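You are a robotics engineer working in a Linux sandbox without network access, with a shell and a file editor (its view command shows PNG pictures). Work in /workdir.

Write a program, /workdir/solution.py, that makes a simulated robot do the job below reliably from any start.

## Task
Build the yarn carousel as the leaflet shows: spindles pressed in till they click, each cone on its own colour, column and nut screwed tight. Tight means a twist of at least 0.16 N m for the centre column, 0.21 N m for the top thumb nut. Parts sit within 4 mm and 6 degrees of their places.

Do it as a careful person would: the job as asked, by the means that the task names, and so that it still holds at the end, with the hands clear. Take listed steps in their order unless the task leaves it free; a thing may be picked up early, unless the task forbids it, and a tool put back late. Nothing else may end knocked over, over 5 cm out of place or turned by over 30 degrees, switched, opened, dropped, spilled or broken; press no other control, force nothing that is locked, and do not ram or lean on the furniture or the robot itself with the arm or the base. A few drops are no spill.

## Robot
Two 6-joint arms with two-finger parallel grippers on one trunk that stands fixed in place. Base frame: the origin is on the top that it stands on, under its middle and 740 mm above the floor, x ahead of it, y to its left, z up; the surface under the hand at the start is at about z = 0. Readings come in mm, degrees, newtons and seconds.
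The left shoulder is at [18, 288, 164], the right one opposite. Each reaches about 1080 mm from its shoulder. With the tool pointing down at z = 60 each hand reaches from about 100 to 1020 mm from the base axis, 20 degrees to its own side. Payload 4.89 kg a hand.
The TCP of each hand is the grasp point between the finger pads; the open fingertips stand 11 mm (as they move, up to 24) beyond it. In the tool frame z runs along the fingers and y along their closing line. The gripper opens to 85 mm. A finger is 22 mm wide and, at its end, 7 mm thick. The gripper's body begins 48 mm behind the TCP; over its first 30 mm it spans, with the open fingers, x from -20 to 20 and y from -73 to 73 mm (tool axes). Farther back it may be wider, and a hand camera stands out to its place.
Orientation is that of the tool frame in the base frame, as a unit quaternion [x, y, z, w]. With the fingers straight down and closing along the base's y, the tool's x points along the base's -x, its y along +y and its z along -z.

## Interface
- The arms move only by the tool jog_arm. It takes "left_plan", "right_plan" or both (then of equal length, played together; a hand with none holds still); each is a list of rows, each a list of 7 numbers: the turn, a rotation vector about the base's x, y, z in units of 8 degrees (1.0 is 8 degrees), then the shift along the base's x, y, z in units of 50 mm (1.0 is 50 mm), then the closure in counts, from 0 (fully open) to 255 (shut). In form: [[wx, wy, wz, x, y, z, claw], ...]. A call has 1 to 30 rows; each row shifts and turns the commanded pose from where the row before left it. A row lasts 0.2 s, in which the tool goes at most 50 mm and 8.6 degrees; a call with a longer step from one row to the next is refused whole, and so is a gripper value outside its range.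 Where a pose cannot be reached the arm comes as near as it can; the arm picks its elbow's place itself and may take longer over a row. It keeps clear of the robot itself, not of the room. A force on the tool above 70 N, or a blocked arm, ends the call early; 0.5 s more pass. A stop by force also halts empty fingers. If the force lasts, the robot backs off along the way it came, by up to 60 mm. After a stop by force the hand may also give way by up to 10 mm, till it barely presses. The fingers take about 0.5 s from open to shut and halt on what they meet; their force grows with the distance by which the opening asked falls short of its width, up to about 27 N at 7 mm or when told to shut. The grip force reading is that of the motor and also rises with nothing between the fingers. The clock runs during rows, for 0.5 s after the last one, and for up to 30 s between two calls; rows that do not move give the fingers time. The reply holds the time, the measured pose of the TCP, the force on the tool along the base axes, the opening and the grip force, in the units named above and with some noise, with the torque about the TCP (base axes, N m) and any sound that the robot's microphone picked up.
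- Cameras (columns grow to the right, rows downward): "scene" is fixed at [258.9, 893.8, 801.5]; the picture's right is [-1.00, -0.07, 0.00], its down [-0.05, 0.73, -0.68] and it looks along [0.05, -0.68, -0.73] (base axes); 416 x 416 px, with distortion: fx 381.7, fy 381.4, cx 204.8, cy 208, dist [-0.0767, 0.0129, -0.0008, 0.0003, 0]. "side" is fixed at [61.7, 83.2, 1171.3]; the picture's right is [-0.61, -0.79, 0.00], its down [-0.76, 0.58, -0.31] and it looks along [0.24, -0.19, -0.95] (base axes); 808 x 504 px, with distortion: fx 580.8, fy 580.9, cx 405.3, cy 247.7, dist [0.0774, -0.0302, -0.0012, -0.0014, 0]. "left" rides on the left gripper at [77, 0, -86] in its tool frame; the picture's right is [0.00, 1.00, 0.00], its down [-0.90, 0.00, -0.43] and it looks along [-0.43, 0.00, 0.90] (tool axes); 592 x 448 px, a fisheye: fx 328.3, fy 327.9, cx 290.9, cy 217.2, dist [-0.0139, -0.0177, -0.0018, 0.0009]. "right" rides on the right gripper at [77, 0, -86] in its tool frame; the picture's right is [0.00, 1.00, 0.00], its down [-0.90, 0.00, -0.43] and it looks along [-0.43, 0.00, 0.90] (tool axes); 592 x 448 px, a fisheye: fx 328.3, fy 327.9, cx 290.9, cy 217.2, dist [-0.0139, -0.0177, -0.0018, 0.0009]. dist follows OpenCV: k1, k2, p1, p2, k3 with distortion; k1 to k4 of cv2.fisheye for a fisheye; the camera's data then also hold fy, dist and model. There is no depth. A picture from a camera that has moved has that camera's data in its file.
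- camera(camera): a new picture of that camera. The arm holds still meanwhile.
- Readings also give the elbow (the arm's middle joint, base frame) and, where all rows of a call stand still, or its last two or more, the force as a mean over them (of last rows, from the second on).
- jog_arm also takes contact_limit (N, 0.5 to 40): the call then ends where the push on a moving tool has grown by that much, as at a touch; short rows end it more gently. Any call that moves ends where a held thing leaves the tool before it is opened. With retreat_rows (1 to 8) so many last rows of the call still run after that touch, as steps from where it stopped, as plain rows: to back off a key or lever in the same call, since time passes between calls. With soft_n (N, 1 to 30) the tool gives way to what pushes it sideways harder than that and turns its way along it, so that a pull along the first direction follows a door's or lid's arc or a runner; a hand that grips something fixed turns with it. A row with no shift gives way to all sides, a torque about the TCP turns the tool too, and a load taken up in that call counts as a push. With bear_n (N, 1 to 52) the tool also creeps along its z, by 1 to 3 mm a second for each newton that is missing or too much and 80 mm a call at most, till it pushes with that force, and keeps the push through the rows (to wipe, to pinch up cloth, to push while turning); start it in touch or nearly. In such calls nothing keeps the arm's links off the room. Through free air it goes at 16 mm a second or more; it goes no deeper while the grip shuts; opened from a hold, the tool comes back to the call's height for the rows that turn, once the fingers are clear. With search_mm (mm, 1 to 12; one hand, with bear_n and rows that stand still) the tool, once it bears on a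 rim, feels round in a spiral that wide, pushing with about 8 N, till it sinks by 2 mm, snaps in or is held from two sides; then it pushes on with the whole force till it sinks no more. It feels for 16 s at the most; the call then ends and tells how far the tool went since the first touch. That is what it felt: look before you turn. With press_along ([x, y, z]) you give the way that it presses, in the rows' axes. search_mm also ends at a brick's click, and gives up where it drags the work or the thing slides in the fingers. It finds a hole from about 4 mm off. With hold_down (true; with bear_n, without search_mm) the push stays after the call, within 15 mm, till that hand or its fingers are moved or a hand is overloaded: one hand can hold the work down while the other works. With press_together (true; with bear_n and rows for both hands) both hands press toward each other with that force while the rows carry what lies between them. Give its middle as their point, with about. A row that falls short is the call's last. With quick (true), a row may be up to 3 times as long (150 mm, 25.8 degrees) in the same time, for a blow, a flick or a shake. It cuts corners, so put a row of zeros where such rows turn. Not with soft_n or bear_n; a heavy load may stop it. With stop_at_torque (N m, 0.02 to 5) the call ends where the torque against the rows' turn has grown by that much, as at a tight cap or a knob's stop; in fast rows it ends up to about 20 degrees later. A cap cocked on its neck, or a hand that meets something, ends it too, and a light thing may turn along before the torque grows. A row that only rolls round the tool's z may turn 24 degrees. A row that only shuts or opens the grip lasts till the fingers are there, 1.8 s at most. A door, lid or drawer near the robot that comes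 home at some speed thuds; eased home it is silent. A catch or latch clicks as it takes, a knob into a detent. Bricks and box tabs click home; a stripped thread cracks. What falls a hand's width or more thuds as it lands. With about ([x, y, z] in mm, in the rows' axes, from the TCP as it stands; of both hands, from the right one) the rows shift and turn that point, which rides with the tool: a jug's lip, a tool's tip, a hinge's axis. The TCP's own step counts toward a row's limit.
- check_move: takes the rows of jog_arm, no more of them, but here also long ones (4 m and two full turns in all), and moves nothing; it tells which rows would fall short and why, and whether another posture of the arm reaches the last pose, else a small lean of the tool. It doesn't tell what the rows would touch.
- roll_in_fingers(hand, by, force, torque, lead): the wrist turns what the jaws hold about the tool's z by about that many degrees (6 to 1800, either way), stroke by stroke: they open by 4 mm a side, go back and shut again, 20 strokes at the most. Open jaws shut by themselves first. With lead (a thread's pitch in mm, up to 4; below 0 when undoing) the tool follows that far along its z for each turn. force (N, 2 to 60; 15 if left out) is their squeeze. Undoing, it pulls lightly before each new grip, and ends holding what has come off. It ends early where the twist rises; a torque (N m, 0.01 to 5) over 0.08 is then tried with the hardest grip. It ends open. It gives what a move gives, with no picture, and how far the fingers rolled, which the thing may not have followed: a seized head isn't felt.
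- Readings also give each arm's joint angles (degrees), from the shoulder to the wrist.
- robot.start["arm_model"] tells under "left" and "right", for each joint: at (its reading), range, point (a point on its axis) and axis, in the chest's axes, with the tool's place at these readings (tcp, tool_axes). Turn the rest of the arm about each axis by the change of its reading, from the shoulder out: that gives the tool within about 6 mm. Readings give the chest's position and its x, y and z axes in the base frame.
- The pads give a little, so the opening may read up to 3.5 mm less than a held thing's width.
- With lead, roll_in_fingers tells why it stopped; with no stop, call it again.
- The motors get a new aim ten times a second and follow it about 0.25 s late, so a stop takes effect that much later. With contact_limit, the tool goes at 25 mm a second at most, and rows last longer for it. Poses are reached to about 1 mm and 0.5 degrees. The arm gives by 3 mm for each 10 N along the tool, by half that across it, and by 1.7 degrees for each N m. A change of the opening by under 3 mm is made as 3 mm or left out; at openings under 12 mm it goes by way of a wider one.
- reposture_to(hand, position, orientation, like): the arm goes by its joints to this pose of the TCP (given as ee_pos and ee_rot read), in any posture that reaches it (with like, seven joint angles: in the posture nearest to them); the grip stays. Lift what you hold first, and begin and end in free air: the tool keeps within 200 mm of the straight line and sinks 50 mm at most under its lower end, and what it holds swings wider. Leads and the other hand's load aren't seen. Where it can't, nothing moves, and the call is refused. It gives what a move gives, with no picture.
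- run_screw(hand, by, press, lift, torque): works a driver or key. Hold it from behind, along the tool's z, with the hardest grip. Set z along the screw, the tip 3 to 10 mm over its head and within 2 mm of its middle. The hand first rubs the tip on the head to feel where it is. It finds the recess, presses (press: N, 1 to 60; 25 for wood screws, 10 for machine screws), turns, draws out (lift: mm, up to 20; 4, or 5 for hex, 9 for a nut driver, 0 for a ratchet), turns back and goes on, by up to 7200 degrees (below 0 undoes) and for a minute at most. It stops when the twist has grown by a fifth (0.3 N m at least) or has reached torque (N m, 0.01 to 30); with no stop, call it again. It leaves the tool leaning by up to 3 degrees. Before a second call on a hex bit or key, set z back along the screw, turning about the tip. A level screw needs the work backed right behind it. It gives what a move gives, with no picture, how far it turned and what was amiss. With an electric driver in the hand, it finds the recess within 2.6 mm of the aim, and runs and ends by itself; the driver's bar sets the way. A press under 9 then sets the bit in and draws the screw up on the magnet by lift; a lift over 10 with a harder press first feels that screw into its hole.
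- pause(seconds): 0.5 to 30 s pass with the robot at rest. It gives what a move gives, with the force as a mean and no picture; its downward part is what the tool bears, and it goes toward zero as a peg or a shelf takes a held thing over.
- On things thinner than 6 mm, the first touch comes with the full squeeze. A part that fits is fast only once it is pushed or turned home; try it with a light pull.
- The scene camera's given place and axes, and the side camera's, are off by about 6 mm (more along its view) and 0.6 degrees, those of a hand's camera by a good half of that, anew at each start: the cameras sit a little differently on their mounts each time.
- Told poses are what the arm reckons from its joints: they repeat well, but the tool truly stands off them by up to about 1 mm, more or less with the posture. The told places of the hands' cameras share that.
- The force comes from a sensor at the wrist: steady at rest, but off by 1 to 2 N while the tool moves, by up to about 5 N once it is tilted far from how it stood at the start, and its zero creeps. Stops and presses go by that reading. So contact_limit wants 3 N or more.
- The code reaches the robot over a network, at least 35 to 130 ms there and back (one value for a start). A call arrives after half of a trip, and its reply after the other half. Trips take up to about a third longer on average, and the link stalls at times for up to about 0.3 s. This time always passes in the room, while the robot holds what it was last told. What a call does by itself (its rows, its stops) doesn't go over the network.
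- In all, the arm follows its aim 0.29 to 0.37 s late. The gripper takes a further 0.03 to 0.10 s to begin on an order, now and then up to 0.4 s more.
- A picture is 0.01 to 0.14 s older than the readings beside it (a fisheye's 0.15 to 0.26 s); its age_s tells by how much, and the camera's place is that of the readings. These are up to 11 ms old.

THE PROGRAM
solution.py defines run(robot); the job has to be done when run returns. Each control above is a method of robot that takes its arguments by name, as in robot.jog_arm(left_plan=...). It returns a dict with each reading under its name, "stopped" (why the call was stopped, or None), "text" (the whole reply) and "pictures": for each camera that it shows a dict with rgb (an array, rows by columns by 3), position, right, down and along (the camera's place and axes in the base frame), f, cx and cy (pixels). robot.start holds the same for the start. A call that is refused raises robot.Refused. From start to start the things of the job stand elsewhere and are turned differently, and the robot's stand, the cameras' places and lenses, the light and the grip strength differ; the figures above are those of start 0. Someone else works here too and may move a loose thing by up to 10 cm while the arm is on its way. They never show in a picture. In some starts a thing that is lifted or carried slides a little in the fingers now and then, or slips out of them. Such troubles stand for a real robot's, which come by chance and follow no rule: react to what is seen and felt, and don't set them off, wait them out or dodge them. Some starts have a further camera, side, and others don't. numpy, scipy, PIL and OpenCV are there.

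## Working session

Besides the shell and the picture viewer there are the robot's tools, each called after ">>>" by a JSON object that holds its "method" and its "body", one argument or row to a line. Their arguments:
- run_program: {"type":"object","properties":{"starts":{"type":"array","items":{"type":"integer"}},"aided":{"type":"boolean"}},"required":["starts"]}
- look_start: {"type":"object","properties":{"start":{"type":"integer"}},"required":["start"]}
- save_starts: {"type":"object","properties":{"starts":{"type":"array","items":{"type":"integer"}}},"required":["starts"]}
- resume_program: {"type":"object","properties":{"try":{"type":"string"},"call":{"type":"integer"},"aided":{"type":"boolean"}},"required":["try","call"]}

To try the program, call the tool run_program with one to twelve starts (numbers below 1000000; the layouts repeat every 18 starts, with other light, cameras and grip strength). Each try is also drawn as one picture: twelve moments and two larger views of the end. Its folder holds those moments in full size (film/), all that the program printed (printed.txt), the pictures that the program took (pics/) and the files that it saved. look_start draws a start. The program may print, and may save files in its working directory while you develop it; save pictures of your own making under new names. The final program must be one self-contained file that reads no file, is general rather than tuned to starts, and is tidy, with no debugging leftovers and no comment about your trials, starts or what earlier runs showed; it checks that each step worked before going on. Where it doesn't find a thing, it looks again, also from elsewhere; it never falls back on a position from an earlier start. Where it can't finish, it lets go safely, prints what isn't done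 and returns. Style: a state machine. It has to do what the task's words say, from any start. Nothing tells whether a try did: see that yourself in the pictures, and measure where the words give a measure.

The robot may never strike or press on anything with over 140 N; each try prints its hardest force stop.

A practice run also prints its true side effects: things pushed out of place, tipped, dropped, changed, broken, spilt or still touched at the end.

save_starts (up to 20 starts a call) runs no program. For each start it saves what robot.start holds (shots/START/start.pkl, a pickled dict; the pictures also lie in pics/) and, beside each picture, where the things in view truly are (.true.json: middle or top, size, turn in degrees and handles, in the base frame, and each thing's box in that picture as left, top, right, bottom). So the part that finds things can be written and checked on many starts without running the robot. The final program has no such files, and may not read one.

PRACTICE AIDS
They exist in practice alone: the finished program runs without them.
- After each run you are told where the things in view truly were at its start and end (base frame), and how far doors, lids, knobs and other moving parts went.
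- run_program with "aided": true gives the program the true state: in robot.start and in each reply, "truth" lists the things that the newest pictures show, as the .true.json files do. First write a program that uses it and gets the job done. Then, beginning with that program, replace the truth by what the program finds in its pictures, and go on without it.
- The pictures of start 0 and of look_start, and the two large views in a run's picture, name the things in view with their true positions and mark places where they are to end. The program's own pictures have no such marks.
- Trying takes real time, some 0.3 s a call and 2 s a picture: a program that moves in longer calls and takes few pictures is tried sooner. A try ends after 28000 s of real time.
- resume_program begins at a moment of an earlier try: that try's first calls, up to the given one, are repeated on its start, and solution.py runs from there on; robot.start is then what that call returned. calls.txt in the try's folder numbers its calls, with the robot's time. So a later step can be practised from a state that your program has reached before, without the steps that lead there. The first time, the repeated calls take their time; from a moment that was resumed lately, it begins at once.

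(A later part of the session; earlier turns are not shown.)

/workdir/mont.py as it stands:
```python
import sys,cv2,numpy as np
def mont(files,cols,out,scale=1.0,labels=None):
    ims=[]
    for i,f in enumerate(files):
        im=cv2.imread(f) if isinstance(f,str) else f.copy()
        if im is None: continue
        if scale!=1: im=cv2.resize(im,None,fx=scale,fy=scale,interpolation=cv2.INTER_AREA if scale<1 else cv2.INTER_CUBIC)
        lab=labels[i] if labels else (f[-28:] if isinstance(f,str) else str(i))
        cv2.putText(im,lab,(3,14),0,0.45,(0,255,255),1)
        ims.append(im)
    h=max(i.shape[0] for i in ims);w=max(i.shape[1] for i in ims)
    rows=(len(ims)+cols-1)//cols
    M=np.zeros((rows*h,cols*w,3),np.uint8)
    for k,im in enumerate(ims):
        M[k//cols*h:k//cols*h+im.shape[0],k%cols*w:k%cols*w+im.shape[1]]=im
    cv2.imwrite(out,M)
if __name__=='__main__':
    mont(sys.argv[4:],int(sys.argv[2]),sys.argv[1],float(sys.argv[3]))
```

View /workdir/v/b.png

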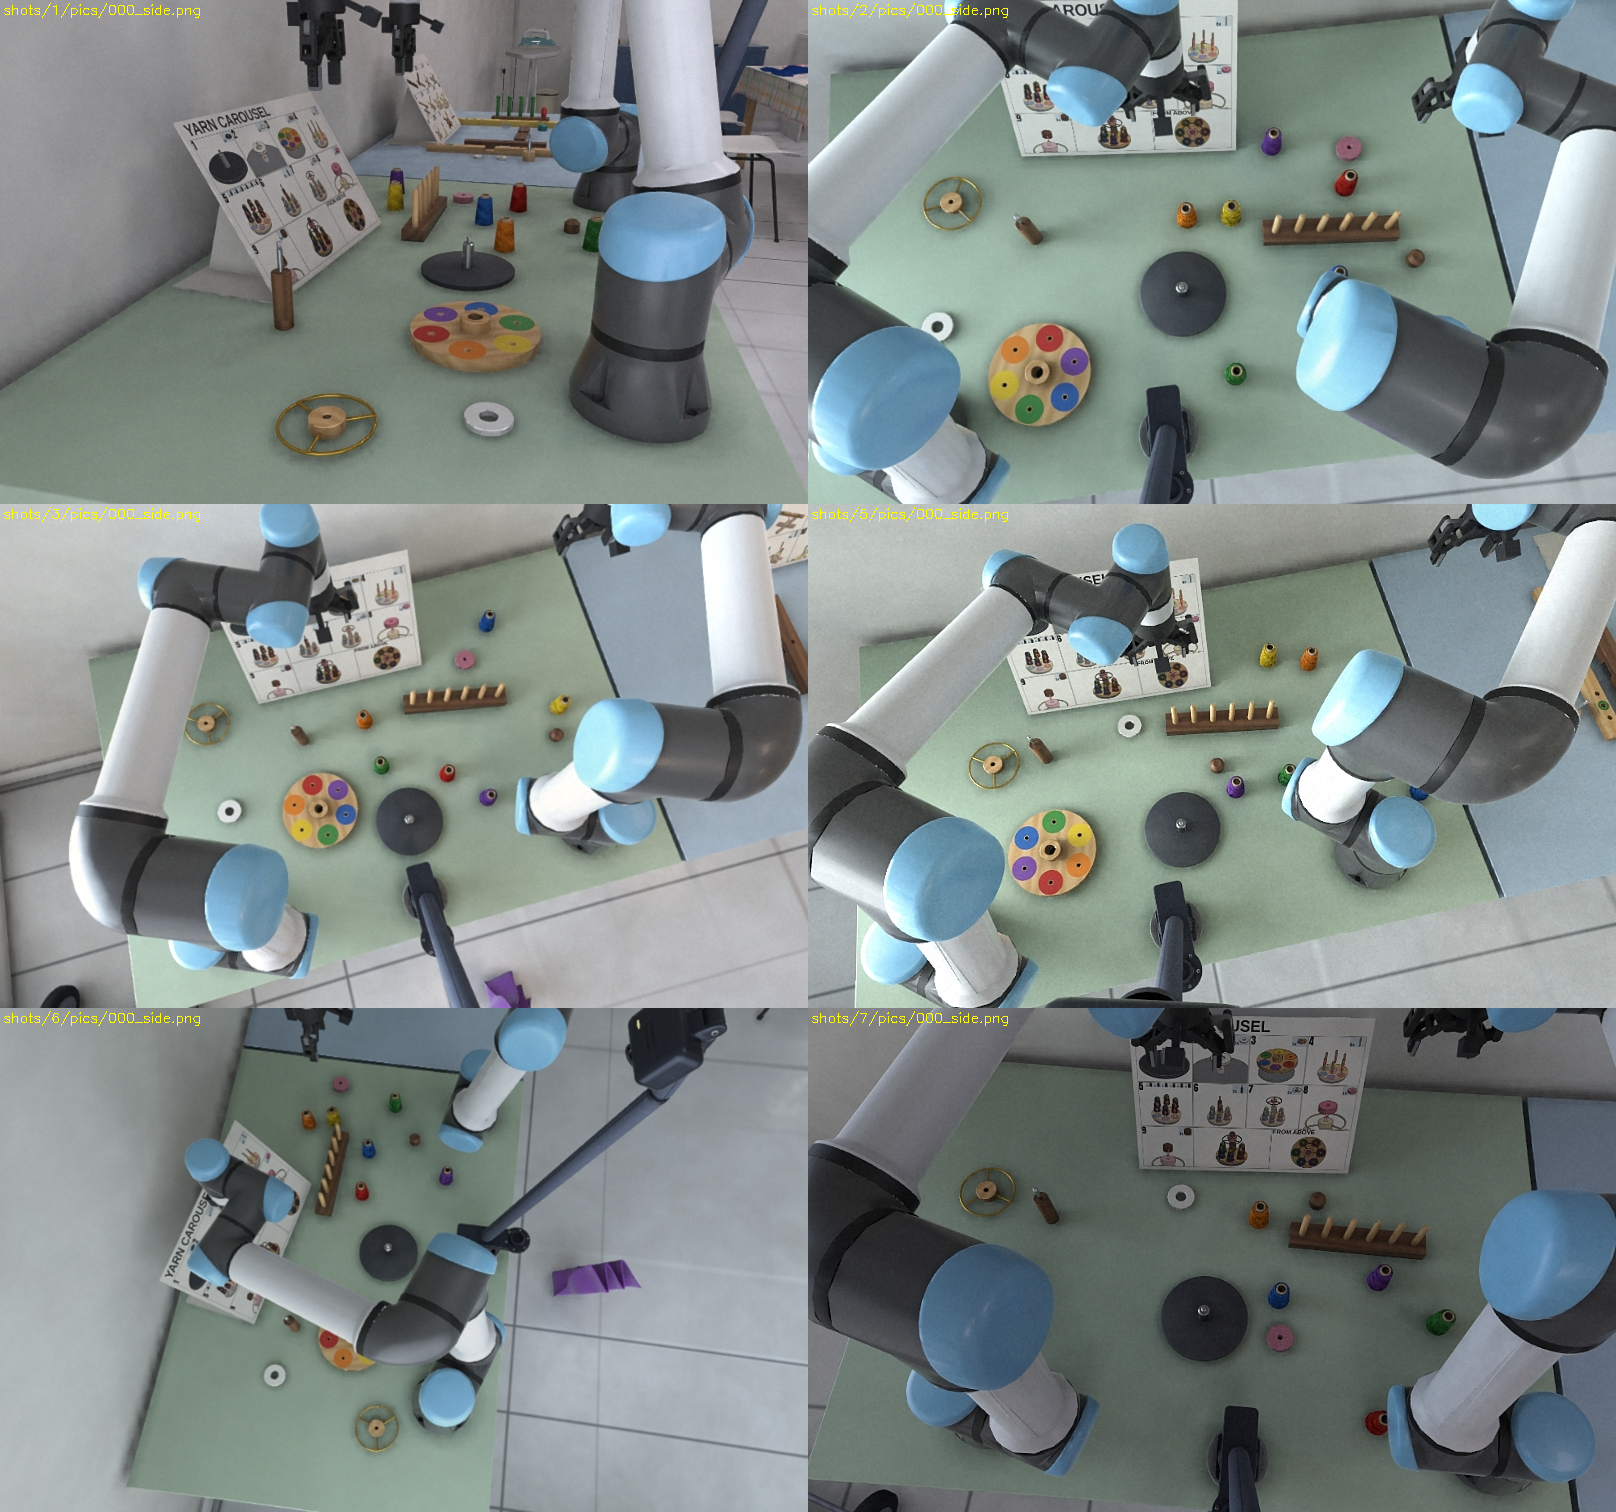

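```bash
cd /workdir; cat > xlib.py <<'E'
import numpy as np, cv2, pickle, json
from scipy.spatial.transform import Rotation as Rot
DOWN=Rot.from_quat([0,1,0,0])
def ori(yaw=0,pitch=0):
    # pitch>0: fingers lean towards the heading
    return Rot.from_euler('z',yaw,degrees=True)*Rot.from_euler('y',-pitch,degrees=True)*DOWN
class X:
    def __init__(s,robot):
        s.r=robot; s.last=robot.start; s.claw={'left':0,'right':0}; s.n=0
    def pos(s,h): return np.array(s.last[h+'_ee_pos'],float)
    def rot(s,h): return Rot.from_quat(s.last[h+'_ee_rot'])
    def jog(s,h,rows,**k):
        s.last=s.r.jog_arm(**{h+'_plan':[list(map(float,r)) for r in rows]},**k); return s.last
    def move(s,h,p=None,R=None,claw=None,step=40,astep=7,still=0,**k):
        if claw is not None: s.claw[h]=claw
        d=np.zeros(3) if p is None else np.array(p,float)-s.pos(h)
        w=np.zeros(3) if R is None else (R*s.rot(h).inv()).as_rotvec(degrees=True)
        n=int(max(1,np.ceil(np.linalg.norm(d)/step),np.ceil(np.linalg.norm(w)/astep)))
        rows=[list(w/n/8)+list(d/n/50)+[s.claw[h]]]*n+[[0]*6+[s.claw[h]]]*still
        for i in range(0,len(rows),30):
            r=s.jog(h,rows[i:i+30],**k)
            if r['stopped']: print('STOPPED',r['stopped']); break
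        return r
    def pic(s,c,name):
        r=s.r.camera(camera=c); p=r['pictures'][c]
        pickle.dump({'pic':p,'truth':r.get('truth'),'last':{k:v for k,v in s.last.items() if k!='pictures'}},open(name+'.pkl','wb'))
        cv2.imwrite(name+'.png',p['rgb'][:,:,::-1]); return p
    def show(s,h,tag=''):
        l=s.last
        print(tag,'t',l['t'],'pos',l[h+'_ee_pos'],'rot',l[h+'_ee_rot'],'F',l[h+'_wrist_force'],'T',l[h+'_wrist_torque'],'op',l[h+'_opening'],'gf',l[h+'_gripper_force'],'stop',l['stopped'])
E
cat xlib.py > solution.py; cat >> solution.py <<'E'
def run(robot):
    x=X(robot)
    print(robot.start.get('truth'))
    h='left'
    r=x.move(h,[520,94,330],ori(0,25)); print(r['text']); print(r.keys(), r['pictures'].keys())
    r=robot.camera(camera='left'); print(r['text'],r.keys())
    x.pic(h,'leaf0')
    k=0
    for p in ([570,190,215],[570,90,215],[570,-10,215],[530,-10,150],[530,90,150],[530,190,150]):
        x.move(h,p,ori(0,25),still=1); x.show(h); k+=1; x.pic(h,'leaf%d'%k)
    x.move(h,[450,94,330],ori(0,0))
E
```

```text
(no output)
```

>>> {"method": "run_program", "body": {
  "starts": [0],
  "aided": true
}}

```text
start 0: the program ran to its end; ended at 13 s after 16 calls; force stops 0; side effects: none; picture: runs/002_start0/film.png
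truly, at the start (base frame, mm): iron foot middle [372.0, 73.0, 34.0], turned -5.0 degrees; thrust ring middle [326.0, 562.0, 4.0], turned -24.0 degrees; turntable middle [250.0, 345.0, 17.0], turned -84.0 degrees; yarn cone middle [218.0, 33.0, 32.0], turned -105.0 degrees; yarn cone middle [137.0, -294.0, 32.0], turned 117.0 degrees; yarn cone middle [634.0, -176.0, 32.0], turned -30.0 degrees; yarn cone middle [254.0, -335.0, 32.0], turned 9.0 degrees; yarn cone middle [109.0, 68.0, 32.0], turned -72.0 degrees; yarn cone middle [133.0, -111.0, 32.0], turned -108.0 degrees; yarn guide middle [549.0, 450.0, 8.0], turned 4.0 degrees; felt needle pad middle [336.0, -129.0, 8.0], turned -169.0 degrees; centre column middle [463.0, 314.0, 64.0], turned -33.0 degrees; cone spindle middle [420.0, -115.0, 56.0], turned 8.0 degrees; cone spindle middle [426.0, -156.0, 56.0], turned 8.0 degrees; cone spindle middle [432.0, -198.0, 56.0], turned 8.0 degrees; cone spindle middle [438.0, -239.0, 56.0], turned 8.0 degrees
truly, at the end (base frame, mm): iron foot middle [372.0, 73.0, 34.0], turned -5.0 degrees; thrust ring middle [326.0, 562.0, 4.0], turned -24.0 degrees; turntable middle [250.0, 345.0, 17.0], turned -84.0 degrees; yarn cone middle [218.0, 33.0, 32.0], turned -105.0 degrees; yarn cone middle [137.0, -294.0, 32.0], turned 117.0 degrees; yarn cone middle [634.0, -176.0, 32.0], turned -30.0 degrees; yarn cone middle [254.0, -335.0, 32.0], turned 9.0 degrees; yarn cone middle [109.0, 68.0, 32.0], turned -72.0 degrees; yarn cone middle [133.0, -111.0, 32.0], turned -108.0 degrees; yarn guide middle [549.0, 450.0, 8.0], turned 4.0 degrees; felt needle pad middle [336.0, -129.0, 8.0], turned -169.0 degrees; centre column middle [463.0, 314.0, 64.0], turned -33.0 degrees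; cone spindle middle [420.0, -115.0, 56.0], turned 8.0 degrees; cone spindle middle [426.0, -156.0, 56.0], turned 8.0 degrees; cone spindle middle [432.0, -198.0, 56.0], turned 8.0 degrees; cone spindle middle [438.0, -239.0, 56.0], turned 8.0 degrees
': [12.0, 99.0]}, {'name': 'cone spindle', 'centre': [426.0, -156.0, 56.0], 'size': [12.0, 12.0, 87.0], 'yaw': 8.0, 'tilt': 0, 'foot_top_z': [12.0, 99.0]}, {'name': 'cone spindle', 'centre': [432.0, -198.0, 56.0], 'size': [12.0, 12.0, 87.0], 'yaw': 8.0, 'tilt': 0, 'foot_top_z': [12.0, 99.0]}, {'name': 'cone spindle', 'centre': [438.0, -239.0, 56.0], 'size': [12.0, 12.0, 87.0], 'yaw': 8.0, 'tilt': 0, 'foot_top_z': [12.0, 99.0]}]
t: 1.5
left_ee_pos: [519.4, 93.8, 330.3]
left_ee_rot: [-0.001, 0.977, 0.0, 0.215]
left_wrist_force: [0.5, 0.1, -1.1]
left_wrist_torque: [0.01, 0.02, 0.02]
left_opening: 85.3
left_gripper_force: 0.0
left_joint angles: [26.3, -1.6, 0.0, 103.0, 124.1, 100.6, 24.1]
left_elbow: [45.9, 418.9, 589.2]
right_ee_pos: [487.2, -405.1, 295.9]
right_ee_rot: [-0.001, 1.0, -0.001, 0.0]
right_wrist_force: [0.1, 0.1, 0.2]
right_wrist_torque: [-0.01, 0.01, 0.01]
right_opening: 85.3
right_gripper_force: 0.0
right_joint angles: [-16.2, -11.3, 0.0, 107.6, 96.3, 90.1, -16.3]
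right_elbow: [-17.7, -390.0, 581.2]
left joints allow a turn about the tool's z of: [200.0, -150.0]
chest position: [0.0, 0.1, 163.9]
chest axes: [[1.0, 0.0001, 0.0], [-0.0001, 1.0, 0.0], [0.0, 0.0, 1.0]]
dict_keys(['stopped', 'text', 't', 'left_ee_pos', 'left_ee_rot', 'left_wrist_force', 'left_wrist_torque', 'left_opening', 'left_gripper_force', 'left_joint angles', 'left_elbow', 'right_ee_pos', 'right_ee_rot', 'right_wrist_force', 'right_wrist_torque', 'right_opening', 'right_gripper_force', 'right_joint angles', 'right_elbow', "left joints allow a turn about the tool's z of", 'chest position', 'chest axes', 'truth', 'pictures']) dict_keys([])
taken dict_keys(['stopped', 'text', 'taken', 'truth', 'pictures'])
 t 3.4 pos [570.6, 190.9, 215.1] rot [0.001, 0.976, 0.0, 0.219] F [-0.2, -0.4, -1.0] T [0.11, -0.06, 0.06] op 85.3 gf 0.0 stop None
 t 5.0 pos [569.9, 89.7, 215.2] rot [0.0, 0.977, 0.002, 0.215] F [0.0, 0.0, -1.0] T [0.01, -0.02, 0.03] op 85.3 gf 0.1 stop None
 t 6.6 pos [569.7, -10.3, 214.3] rot [-0.001, 0.976, -0.002, 0.218] F [-0.4, 0.2, -0.9] T [-0.01, -0.08, 0.04] op 85.3 gf 0.1 stop None
 t 8.0 pos [530.1, -9.3, 150.0] rot [0.0, 0.976, 0.002, 0.217] F [0.6, -0.2, -0.7] T [0.07, 0.06, 0.07] op 85.3 gf 0.0 stop None
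 t 9.6 pos [529.4, 90.0, 150.1] rot [0.0, 0.976, -0.002, 0.216] F [0.2, -0.4, -1.2] T [0.06, -0.07, 0.06] op 85.3 gf 0.2 stop None
 t 11.2 pos [530.6, 189.7, 150.5] rot [0.0, 0.976, -0.002, 0.216] F [0.4, -0.2, -1.1] T [0.07, 0.0, 0.06] op 85.3 gf 0.0 stop None
```

```bash
cd /workdir; ls runs/002_start0 runs/002_start0/*/ ; cat runs/002_start0/calls.txt; R=runs/002_start0; python3 mont.py v/a.png 2 1.4 $R/leaf0.png $R/leaf1.png $R/leaf2.png $R/leaf3.png $R/leaf4.png $R/leaf6.png
```

```text
runs/002_start0:
calls.txt
film
film.png
leaf0.pkl
leaf0.png
leaf1.pkl
leaf1.png
leaf2.pkl
leaf2.png
leaf3.pkl
leaf3.png
leaf4.pkl
leaf4.png
leaf5.pkl
leaf5.png
leaf6.pkl
leaf6.png
pics
printed.txt
solution.py

runs/002_start0/film/:
00_0s.png
01_0s.png
02_5s.png
03_5s.png
04_5s.png
05_5s.png
06_11s.png
07_11s.png
08_11s.png
09_11s.png
10_13s.png
11_13s.png

runs/002_start0/pics/:
000_left.json
000_left.png
000_right.json
000_right.png
000_scene.json
000_scene.png
000_side.json
000_side.png
002_left.json
002_left.png
003_left.json
003_left.png
005_left.json
005_left.png
008_left.json
008_left.png
010_left.json
010_left.png
012_left.json
012_left.png
014_left.json
014_left.png
017_left.json
017_left.png
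1 1.5 s jog_arm
2 1.6 s camera
3 1.6 s camera
4 3.4 s jog_arm
5 3.4 s camera
6 5.0 s jog_arm
7 5.1 s camera
8 6.6 s jog_arm
9 6.7 s camera
10 8.0 s jog_arm
11 8.1 s camera
12 9.6 s jog_arm
13 9.7 s camera
14 11.2 s jog_arm
15 11.2 s camera
16 13.2 s jog_arm
```

View /workdir/v/a.png

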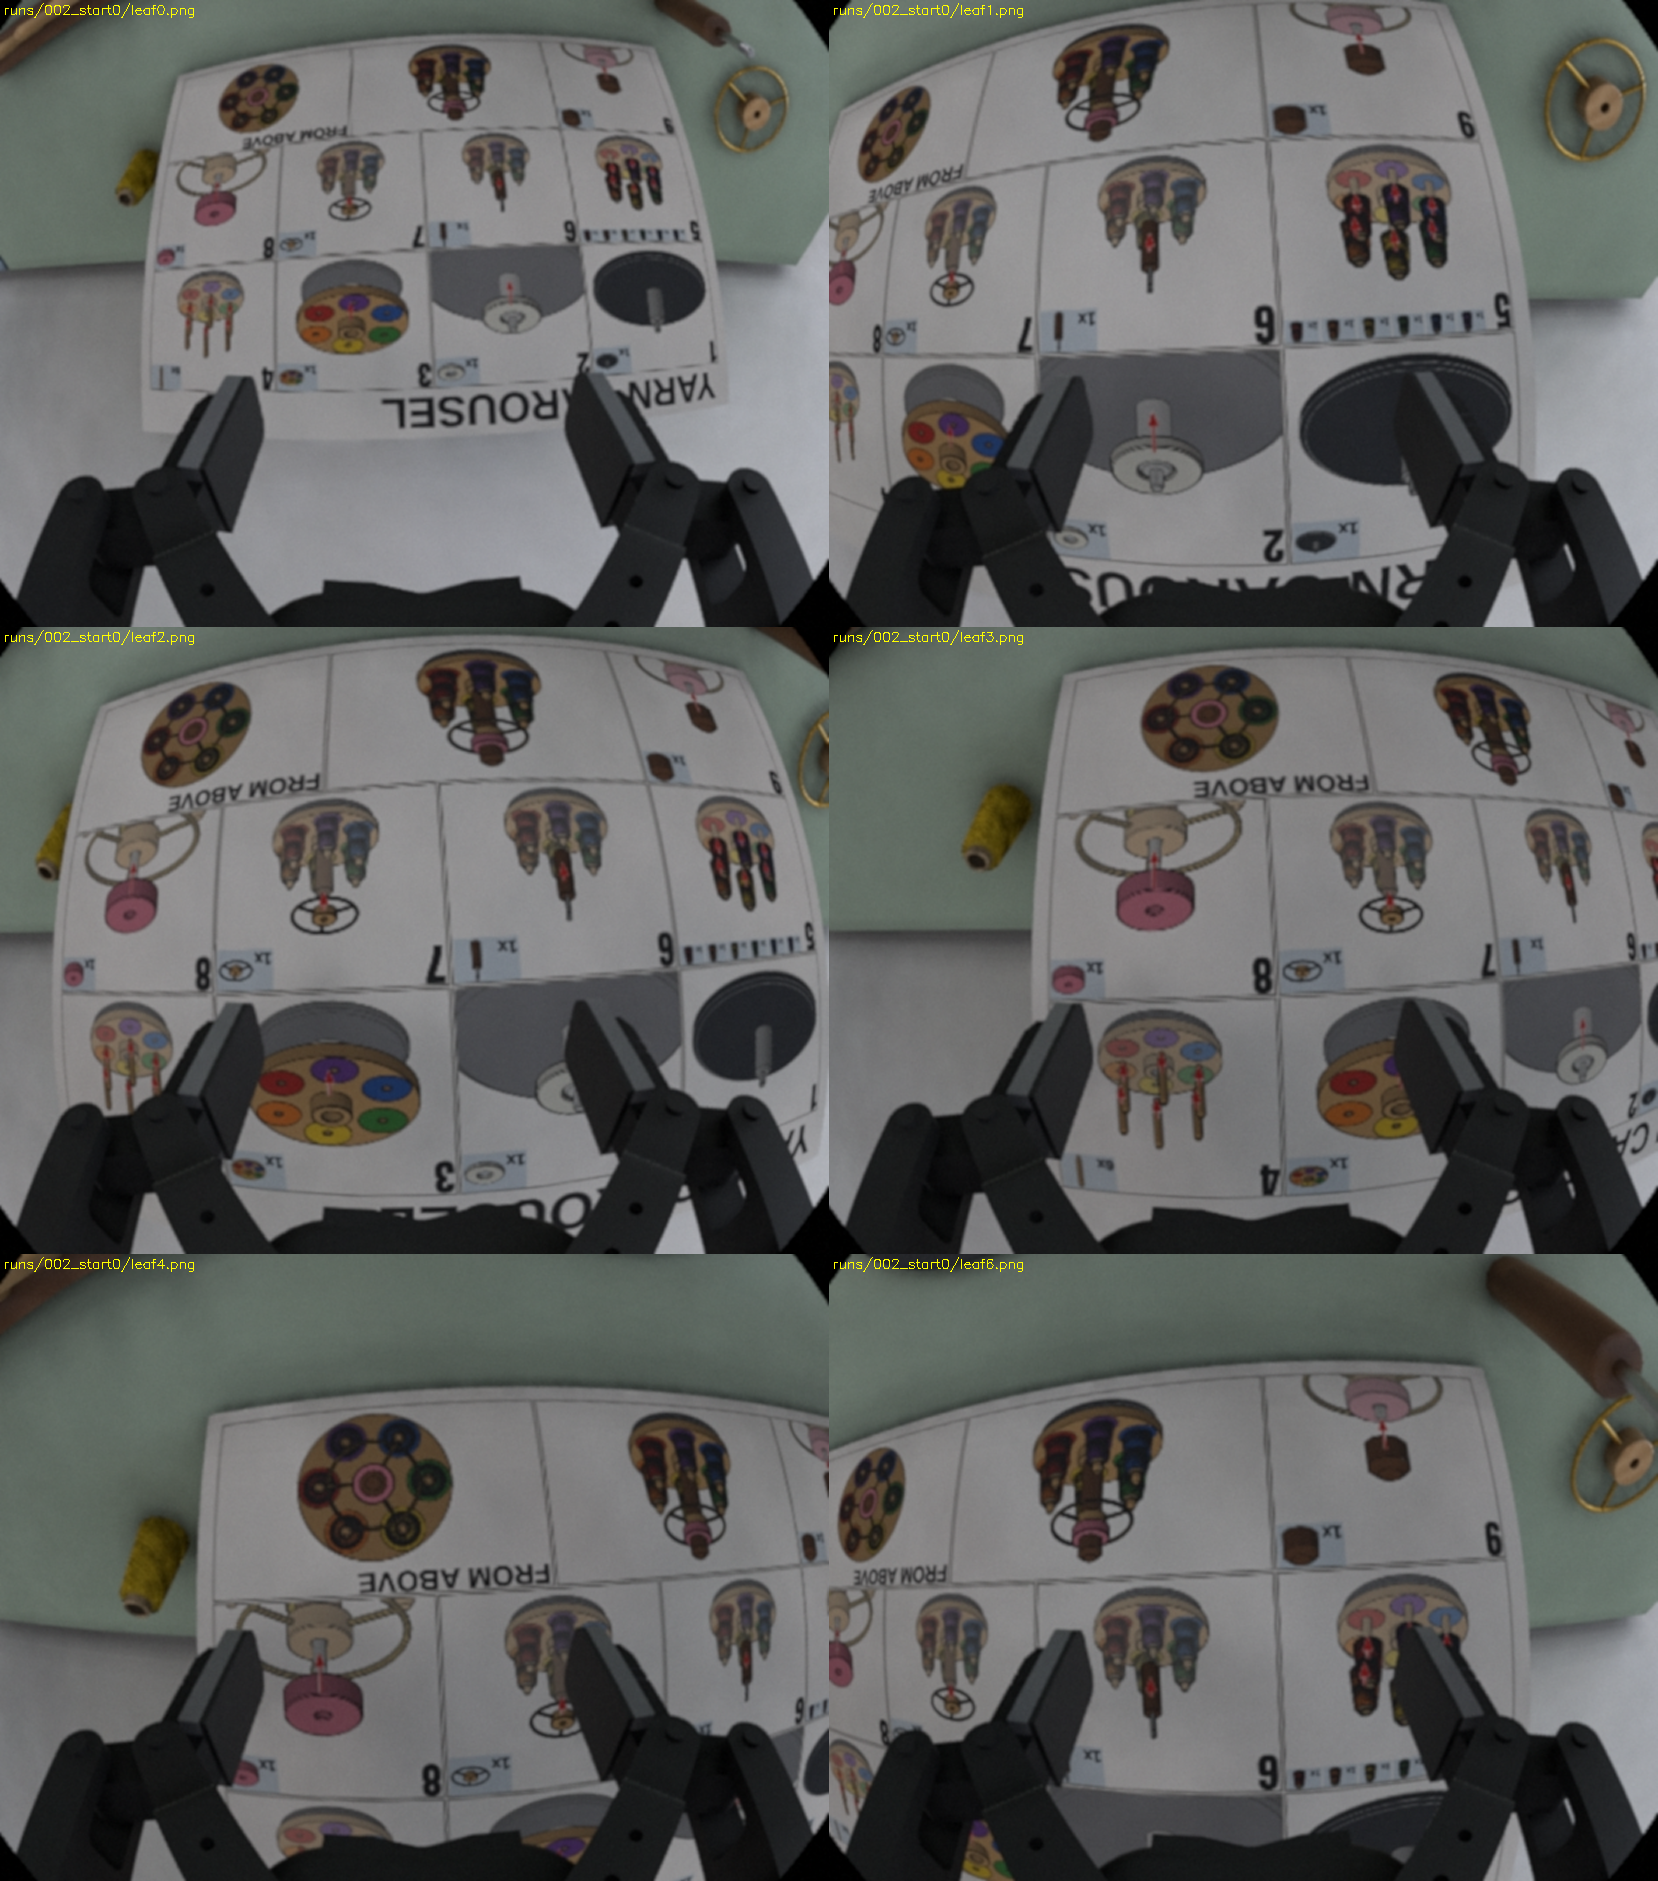

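```bash
cd /workdir; python3 - <<'E'
import cv2,numpy as np
from mont import mont
R='runs/002_start0/'
def crop(f,x0,y0,x1,y1,s):
    im=cv2.imread(R+f)[y0:y1,x0:x1][::-1,::-1]
    im=np.clip(255*(im/200.)**0.7,0,255).astype(np.uint8)
    return cv2.resize(im,None,fx=s,fy=s,interpolation=cv2.INTER_CUBIC)
mont([crop('leaf4.png',200,100,340,240,4),crop('leaf6.png',120,90,260,230,4),crop('leaf3.png',170,260,310,400,4),crop('leaf1.png',170,240,310,380,4),crop('leaf3.png',160,110,300,250,4),crop('leaf6.png',330,70,470,210,4)],3,'v/a.png')
E
```

```text
(no output)
```

View /workdir/v/a.png

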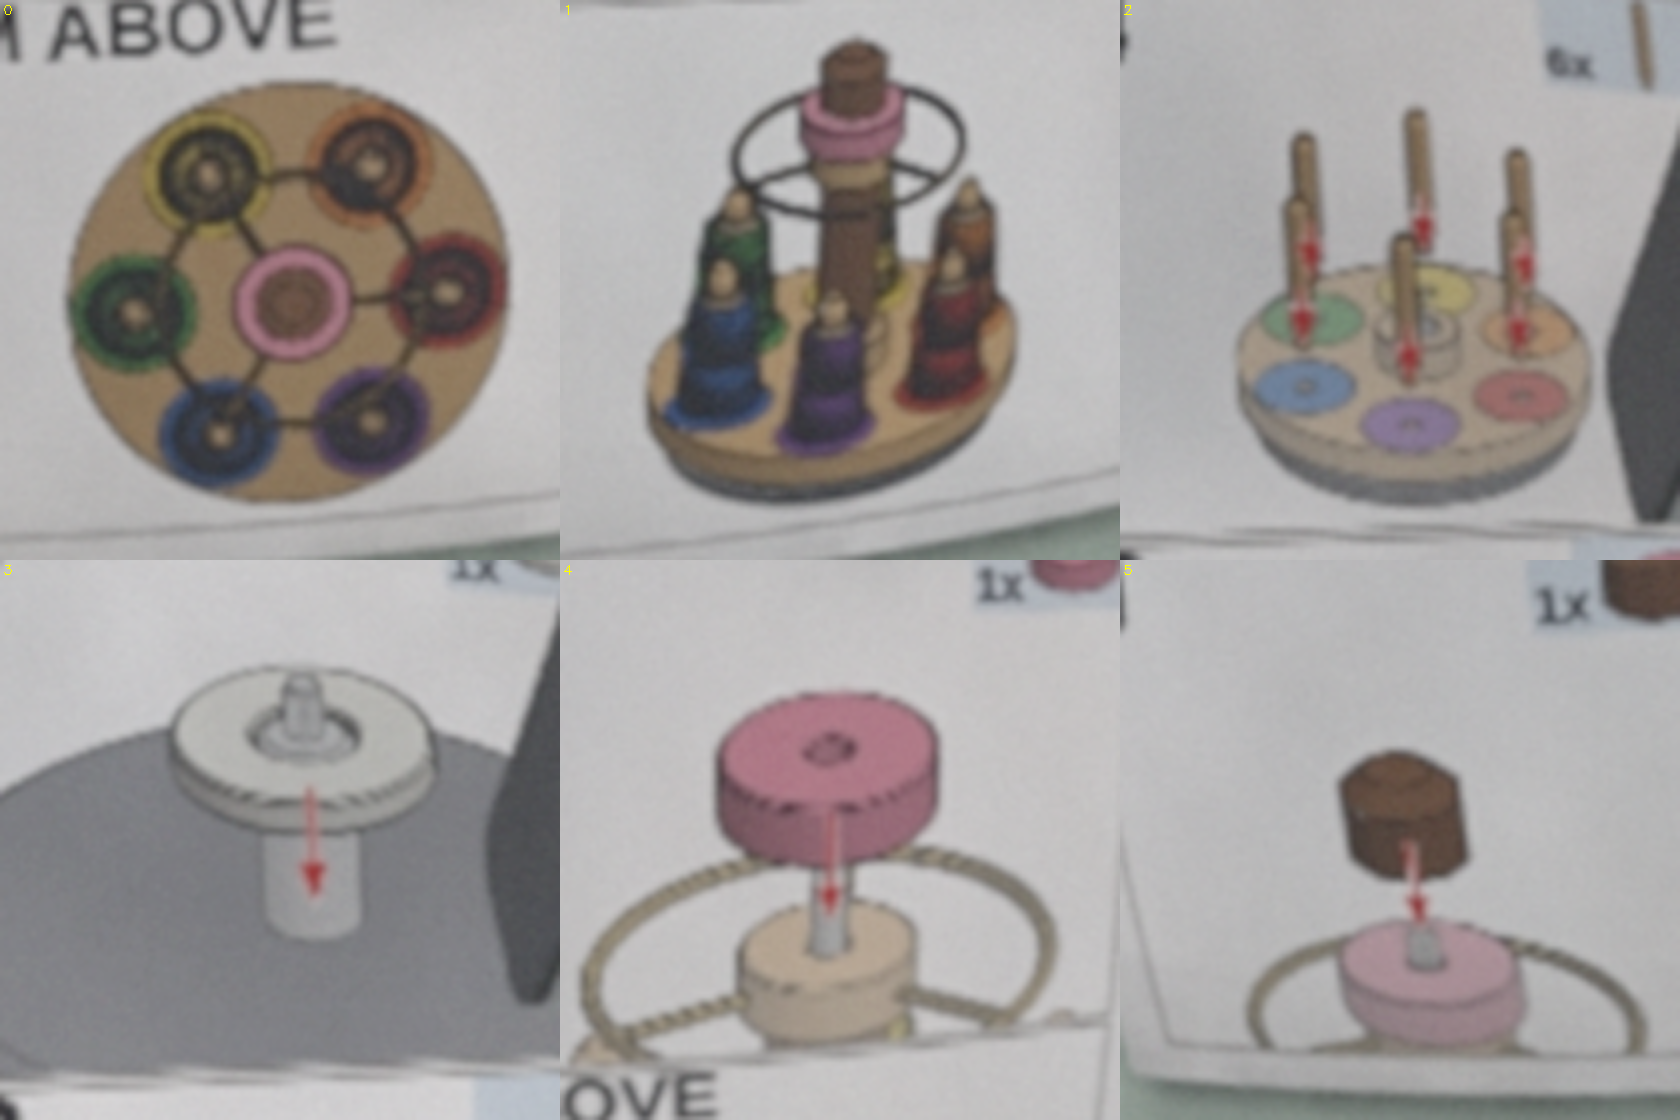

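```bash
cd /workdir; cat xlib.py > solution.py; cat >> solution.py <<'E'
CAM=np.array([77,0,-86.]); ALONG=np.array([-0.43,0,0.903])
def look(x,h,tgt,yaw,pitch,dist,name,off=-12):
    R=ori(yaw,pitch)
    a=np.radians(25.5+off); d=R.apply([-np.sin(a),0,np.cos(a)])
    p=np.array(tgt)-d*dist-R.apply(CAM)
    cur=x.pos(h)
    x.move(h,[cur[0],cur[1],max(cur[2],230)])
    x.move(h,[p[0],p[1],max(p[2],230)],R)
    x.move(h,p,R,still=1); x.show(h,name); x.pic(h,name)
def run(robot):
    x=X(robot)
    h='left'
    x.move(h,[450,94,330],ori(0,0))
    look(x,h,[372,73,40],0,45,170,'foot_side')
    look(x,h,[372,73,68],0,-10,150,'foot_top')
    look(x,h,[250,345,30],-60,35,190,'tt_side')
    look(x,h,[250,345,30],-60,-13,150,'tt_top')
    look(x,h,[463,314,80],0,50,190,'col_side')
    look(x,h,[549,450,8],0,25,170,'guide_side')
    look(x,h,[549,450,8],0,-13,140,'guide_top')
    look(x,h,[326,562,4],0,20,160,'ring_side')
    look(x,h,[326,562,4],0,-13,130,'ring_top')
    x.move(h,[400,450,300],ori(0,0))
    h='right'
    look(x,h,[432,-198,60],10,50,190,'rack_side')
    look(x,h,[432,-198,99],10,-13,140,'rack_top')
    look(x,h,[336,-129,8],60,15,160,'pad_side')
    look(x,h,[254,-335,32],60,30,170,'cone_side')
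    look(x,h,[133,-111,64],60,-13,130,'cone_top')
    look(x,h,[65,-95,12],90,0,180,'nut_side')
    x.move(h,[400,-300,300],ori(0,0))
E
```

```text
(no output)
```

>>> {"method": "run_program", "body": {
  "starts": [0]
}}

```text
start 0: the program ran to its end; ended at 85 s after 63 calls; force stops 0; side effects: none; picture: runs/003_start0/film.png
truly, at the start (base frame, mm): iron foot middle [372.0, 73.0, 34.0], turned -5.0 degrees; thrust ring middle [326.0, 562.0, 4.0], turned -24.0 degrees; turntable middle [250.0, 345.0, 17.0], turned -84.0 degrees; yarn cone middle [218.0, 33.0, 32.0], turned -105.0 degrees; yarn cone middle [137.0, -294.0, 32.0], turned 117.0 degrees; yarn cone middle [634.0, -176.0, 32.0], turned -30.0 degrees; yarn cone middle [254.0, -335.0, 32.0], turned 9.0 degrees; yarn cone middle [109.0, 68.0, 32.0], turned -72.0 degrees; yarn cone middle [133.0, -111.0, 32.0], turned -108.0 degrees; yarn guide middle [549.0, 450.0, 8.0], turned 4.0 degrees; felt needle pad middle [336.0, -129.0, 8.0], turned -169.0 degrees; centre column middle [463.0, 314.0, 64.0], turned -33.0 degrees; cone spindle middle [420.0, -115.0, 56.0], turned 8.0 degrees; cone spindle middle [426.0, -156.0, 56.0], turned 8.0 degrees; cone spindle middle [432.0, -198.0, 56.0], turned 8.0 degrees; cone spindle middle [438.0, -239.0, 56.0], turned 8.0 degrees
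truly, at the end (base frame, mm): iron foot middle [372.0, 73.0, 34.0], turned -5.0 degrees; thrust ring middle [326.0, 562.0, 4.0], turned -24.0 degrees; turntable middle [250.0, 345.0, 17.0], turned -84.0 degrees; yarn cone middle [218.0, 33.0, 32.0], turned -105.0 degrees; yarn cone middle [137.0, -294.0, 32.0], turned 117.0 degrees; yarn cone middle [634.0, -176.0, 32.0], turned -30.0 degrees; yarn cone middle [254.0, -335.0, 32.0], turned 9.0 degrees; yarn cone middle [109.0, 68.0, 32.0], turned -72.0 degrees; yarn cone middle [133.0, -111.0, 32.0], turned -108.0 degrees; yarn guide middle [549.0, 450.0, 8.0], turned 4.0 degrees; felt needle pad middle [336.0, -129.0, 8.0], turned -169.0 degrees; centre column middle [463.0, 314.0, 64.0], turned -33.0 degrees; cone spindle middle [420.0, -115.0, 56.0], turned 8.0 degrees; cone spindle middle [426.0, -156.0, 56.0], turned 8.0 degrees; cone spindle middle [432.0, -198.0, 56.0], turned 8.0 degrees; cone spindle middle [438.0, -239.0, 56.0], turned 8.0 degrees
foot_side t 6.2 pos [342.1, 73.5, 122.1] rot [-0.001, 0.923, 0.0, 0.384] F [1.1, 0.0, -2.0] T [0.04, -0.09, 0.08] op 85.3 gf 0.0 stop None
foot_top t 11.4 pos [423.7, 72.8, 119.9] rot [0.001, 0.996, 0.0, -0.085] F [-0.2, -0.5, 0.2] T [0.05, -0.03, -0.01] op 85.3 gf 0.0 stop None
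tt_side t 16.4 pos [270.3, 314.9, 228.3] rot [0.397, 0.888, -0.124, 0.199] F [0.0, -0.1, -1.2] T [-0.02, -0.02, 0.05] op 85.3 gf 0.1 stop None
tt_top t 21.0 pos [276.5, 297.6, 79.2] rot [0.497, 0.861, 0.057, -0.097] F [0.3, -1.1, 0.2] T [0.14, 0.02, -0.02] op 85.3 gf 0.0 stop None
col_side t 26.9 pos [408.4, 314.9, 220.2] rot [0.001, 0.907, -0.001, 0.421] F [0.7, 0.2, -2.3] T [0.05, -0.18, 0.05] op 85.3 gf 0.0 stop None
guide_side t 31.3 pos [549.0, 450.1, 95.7] rot [0.0, 0.976, 0.0, 0.219] F [0.5, -0.1, -0.9] T [0.08, 0.02, 0.06] op 85.3 gf 0.1 stop None
guide_top t 36.6 pos [603.7, 450.2, 46.2] rot [0.0, 0.993, -0.003, -0.114] F [-0.2, -0.5, 1.0] T [0.07, -0.07, 0.01] op 85.3 gf 0.1 stop None
ring_side t 42.4 pos [338.8, 561.9, 83.8] rot [0.003, 0.985, 0.0, 0.172] F [0.0, 0.2, -1.2] T [0.02, -0.06, 0.03] op 85.3 gf 0.1 stop None
ring_top t 47.6 pos [379.9, 561.2, 32.3] rot [0.001, 0.993, 0.001, -0.114] F [-0.1, -0.7, 0.4] T [0.11, -0.02, -0.01] op 85.3 gf 0.1 stop None
rack_side t 54.3 pos [378.4, -207.6, 182.8] rot [-0.078, 0.903, 0.039, 0.421] F [-0.1, -1.2, -0.3] T [0.06, -0.08, 0.21] op 85.3 gf 0.1 stop None
rack_top t 59.6 pos [486.3, -188.6, 138.0] rot [-0.086, 0.99, -0.011, -0.112] F [-0.3, 0.5, 0.1] T [-0.04, -0.04, 0.01] op 85.3 gf 0.1 stop None
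pad_side t 65.2 pos [346.2, -111.5, 86.2] rot [-0.495, 0.859, 0.068, 0.111] F [0.0, -1.5, -0.2] T [0.21, -0.01, 0.04] op 85.3 gf 0.1 stop None
cone_side t 69.6 pos [266.8, -302.1, 227.1] rot [-0.486, 0.842, 0.118, 0.203] F [-0.6, -2.0, -0.5] T [0.26, -0.1, 0.05] op 85.3 gf 0.1 stop None
cone_top t 76.2 pos [159.2, -63.3, 92.9] rot [-0.497, 0.86, -0.056, -0.097] F [-0.1, 1.1, 0.2] T [-0.14, 0.0, 0.01] op 85.3 gf 0.1 stop None
nut_side t 81.2 pos [64.6, -60.4, 101.1] rot [-0.707, 0.707, 0.002, -0.002] F [0.1, -0.1, -0.3] T [0.03, 0.01, 0.0] op 85.3 gf 0.1 stop None
```

```bash
cd /workdir; R=runs/003_start0; python3 mont.py v/a.png 3 1 $R/*_side.png $R/*_top.png; cat $R/calls.txt | head -30
```

```text
1 1.7 s jog_arm
2 2.6 s jog_arm
3 4.7 s jog_arm
4 6.2 s jog_arm
5 6.3 s camera
6 7.6 s jog_arm
7 9.9 s jog_arm
8 11.4 s jog_arm
9 11.4 s camera
10 12.8 s jog_arm
11 15.5 s jog_arm
12 16.4 s jog_arm
13 16.5 s camera
14 17.4 s jog_arm
15 19.3 s jog_arm
16 21.0 s jog_arm
17 21.1 s camera
18 22.6 s jog_arm
19 26.0 s jog_arm
20 26.9 s jog_arm
21 26.9 s camera
22 27.9 s jog_arm
23 29.6 s jog_arm
24 31.3 s jog_arm
25 31.3 s camera
26 32.9 s jog_arm
27 34.8 s jog_arm
28 36.6 s jog_arm
29 36.7 s camera
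30 38.4 s jog_arm
```

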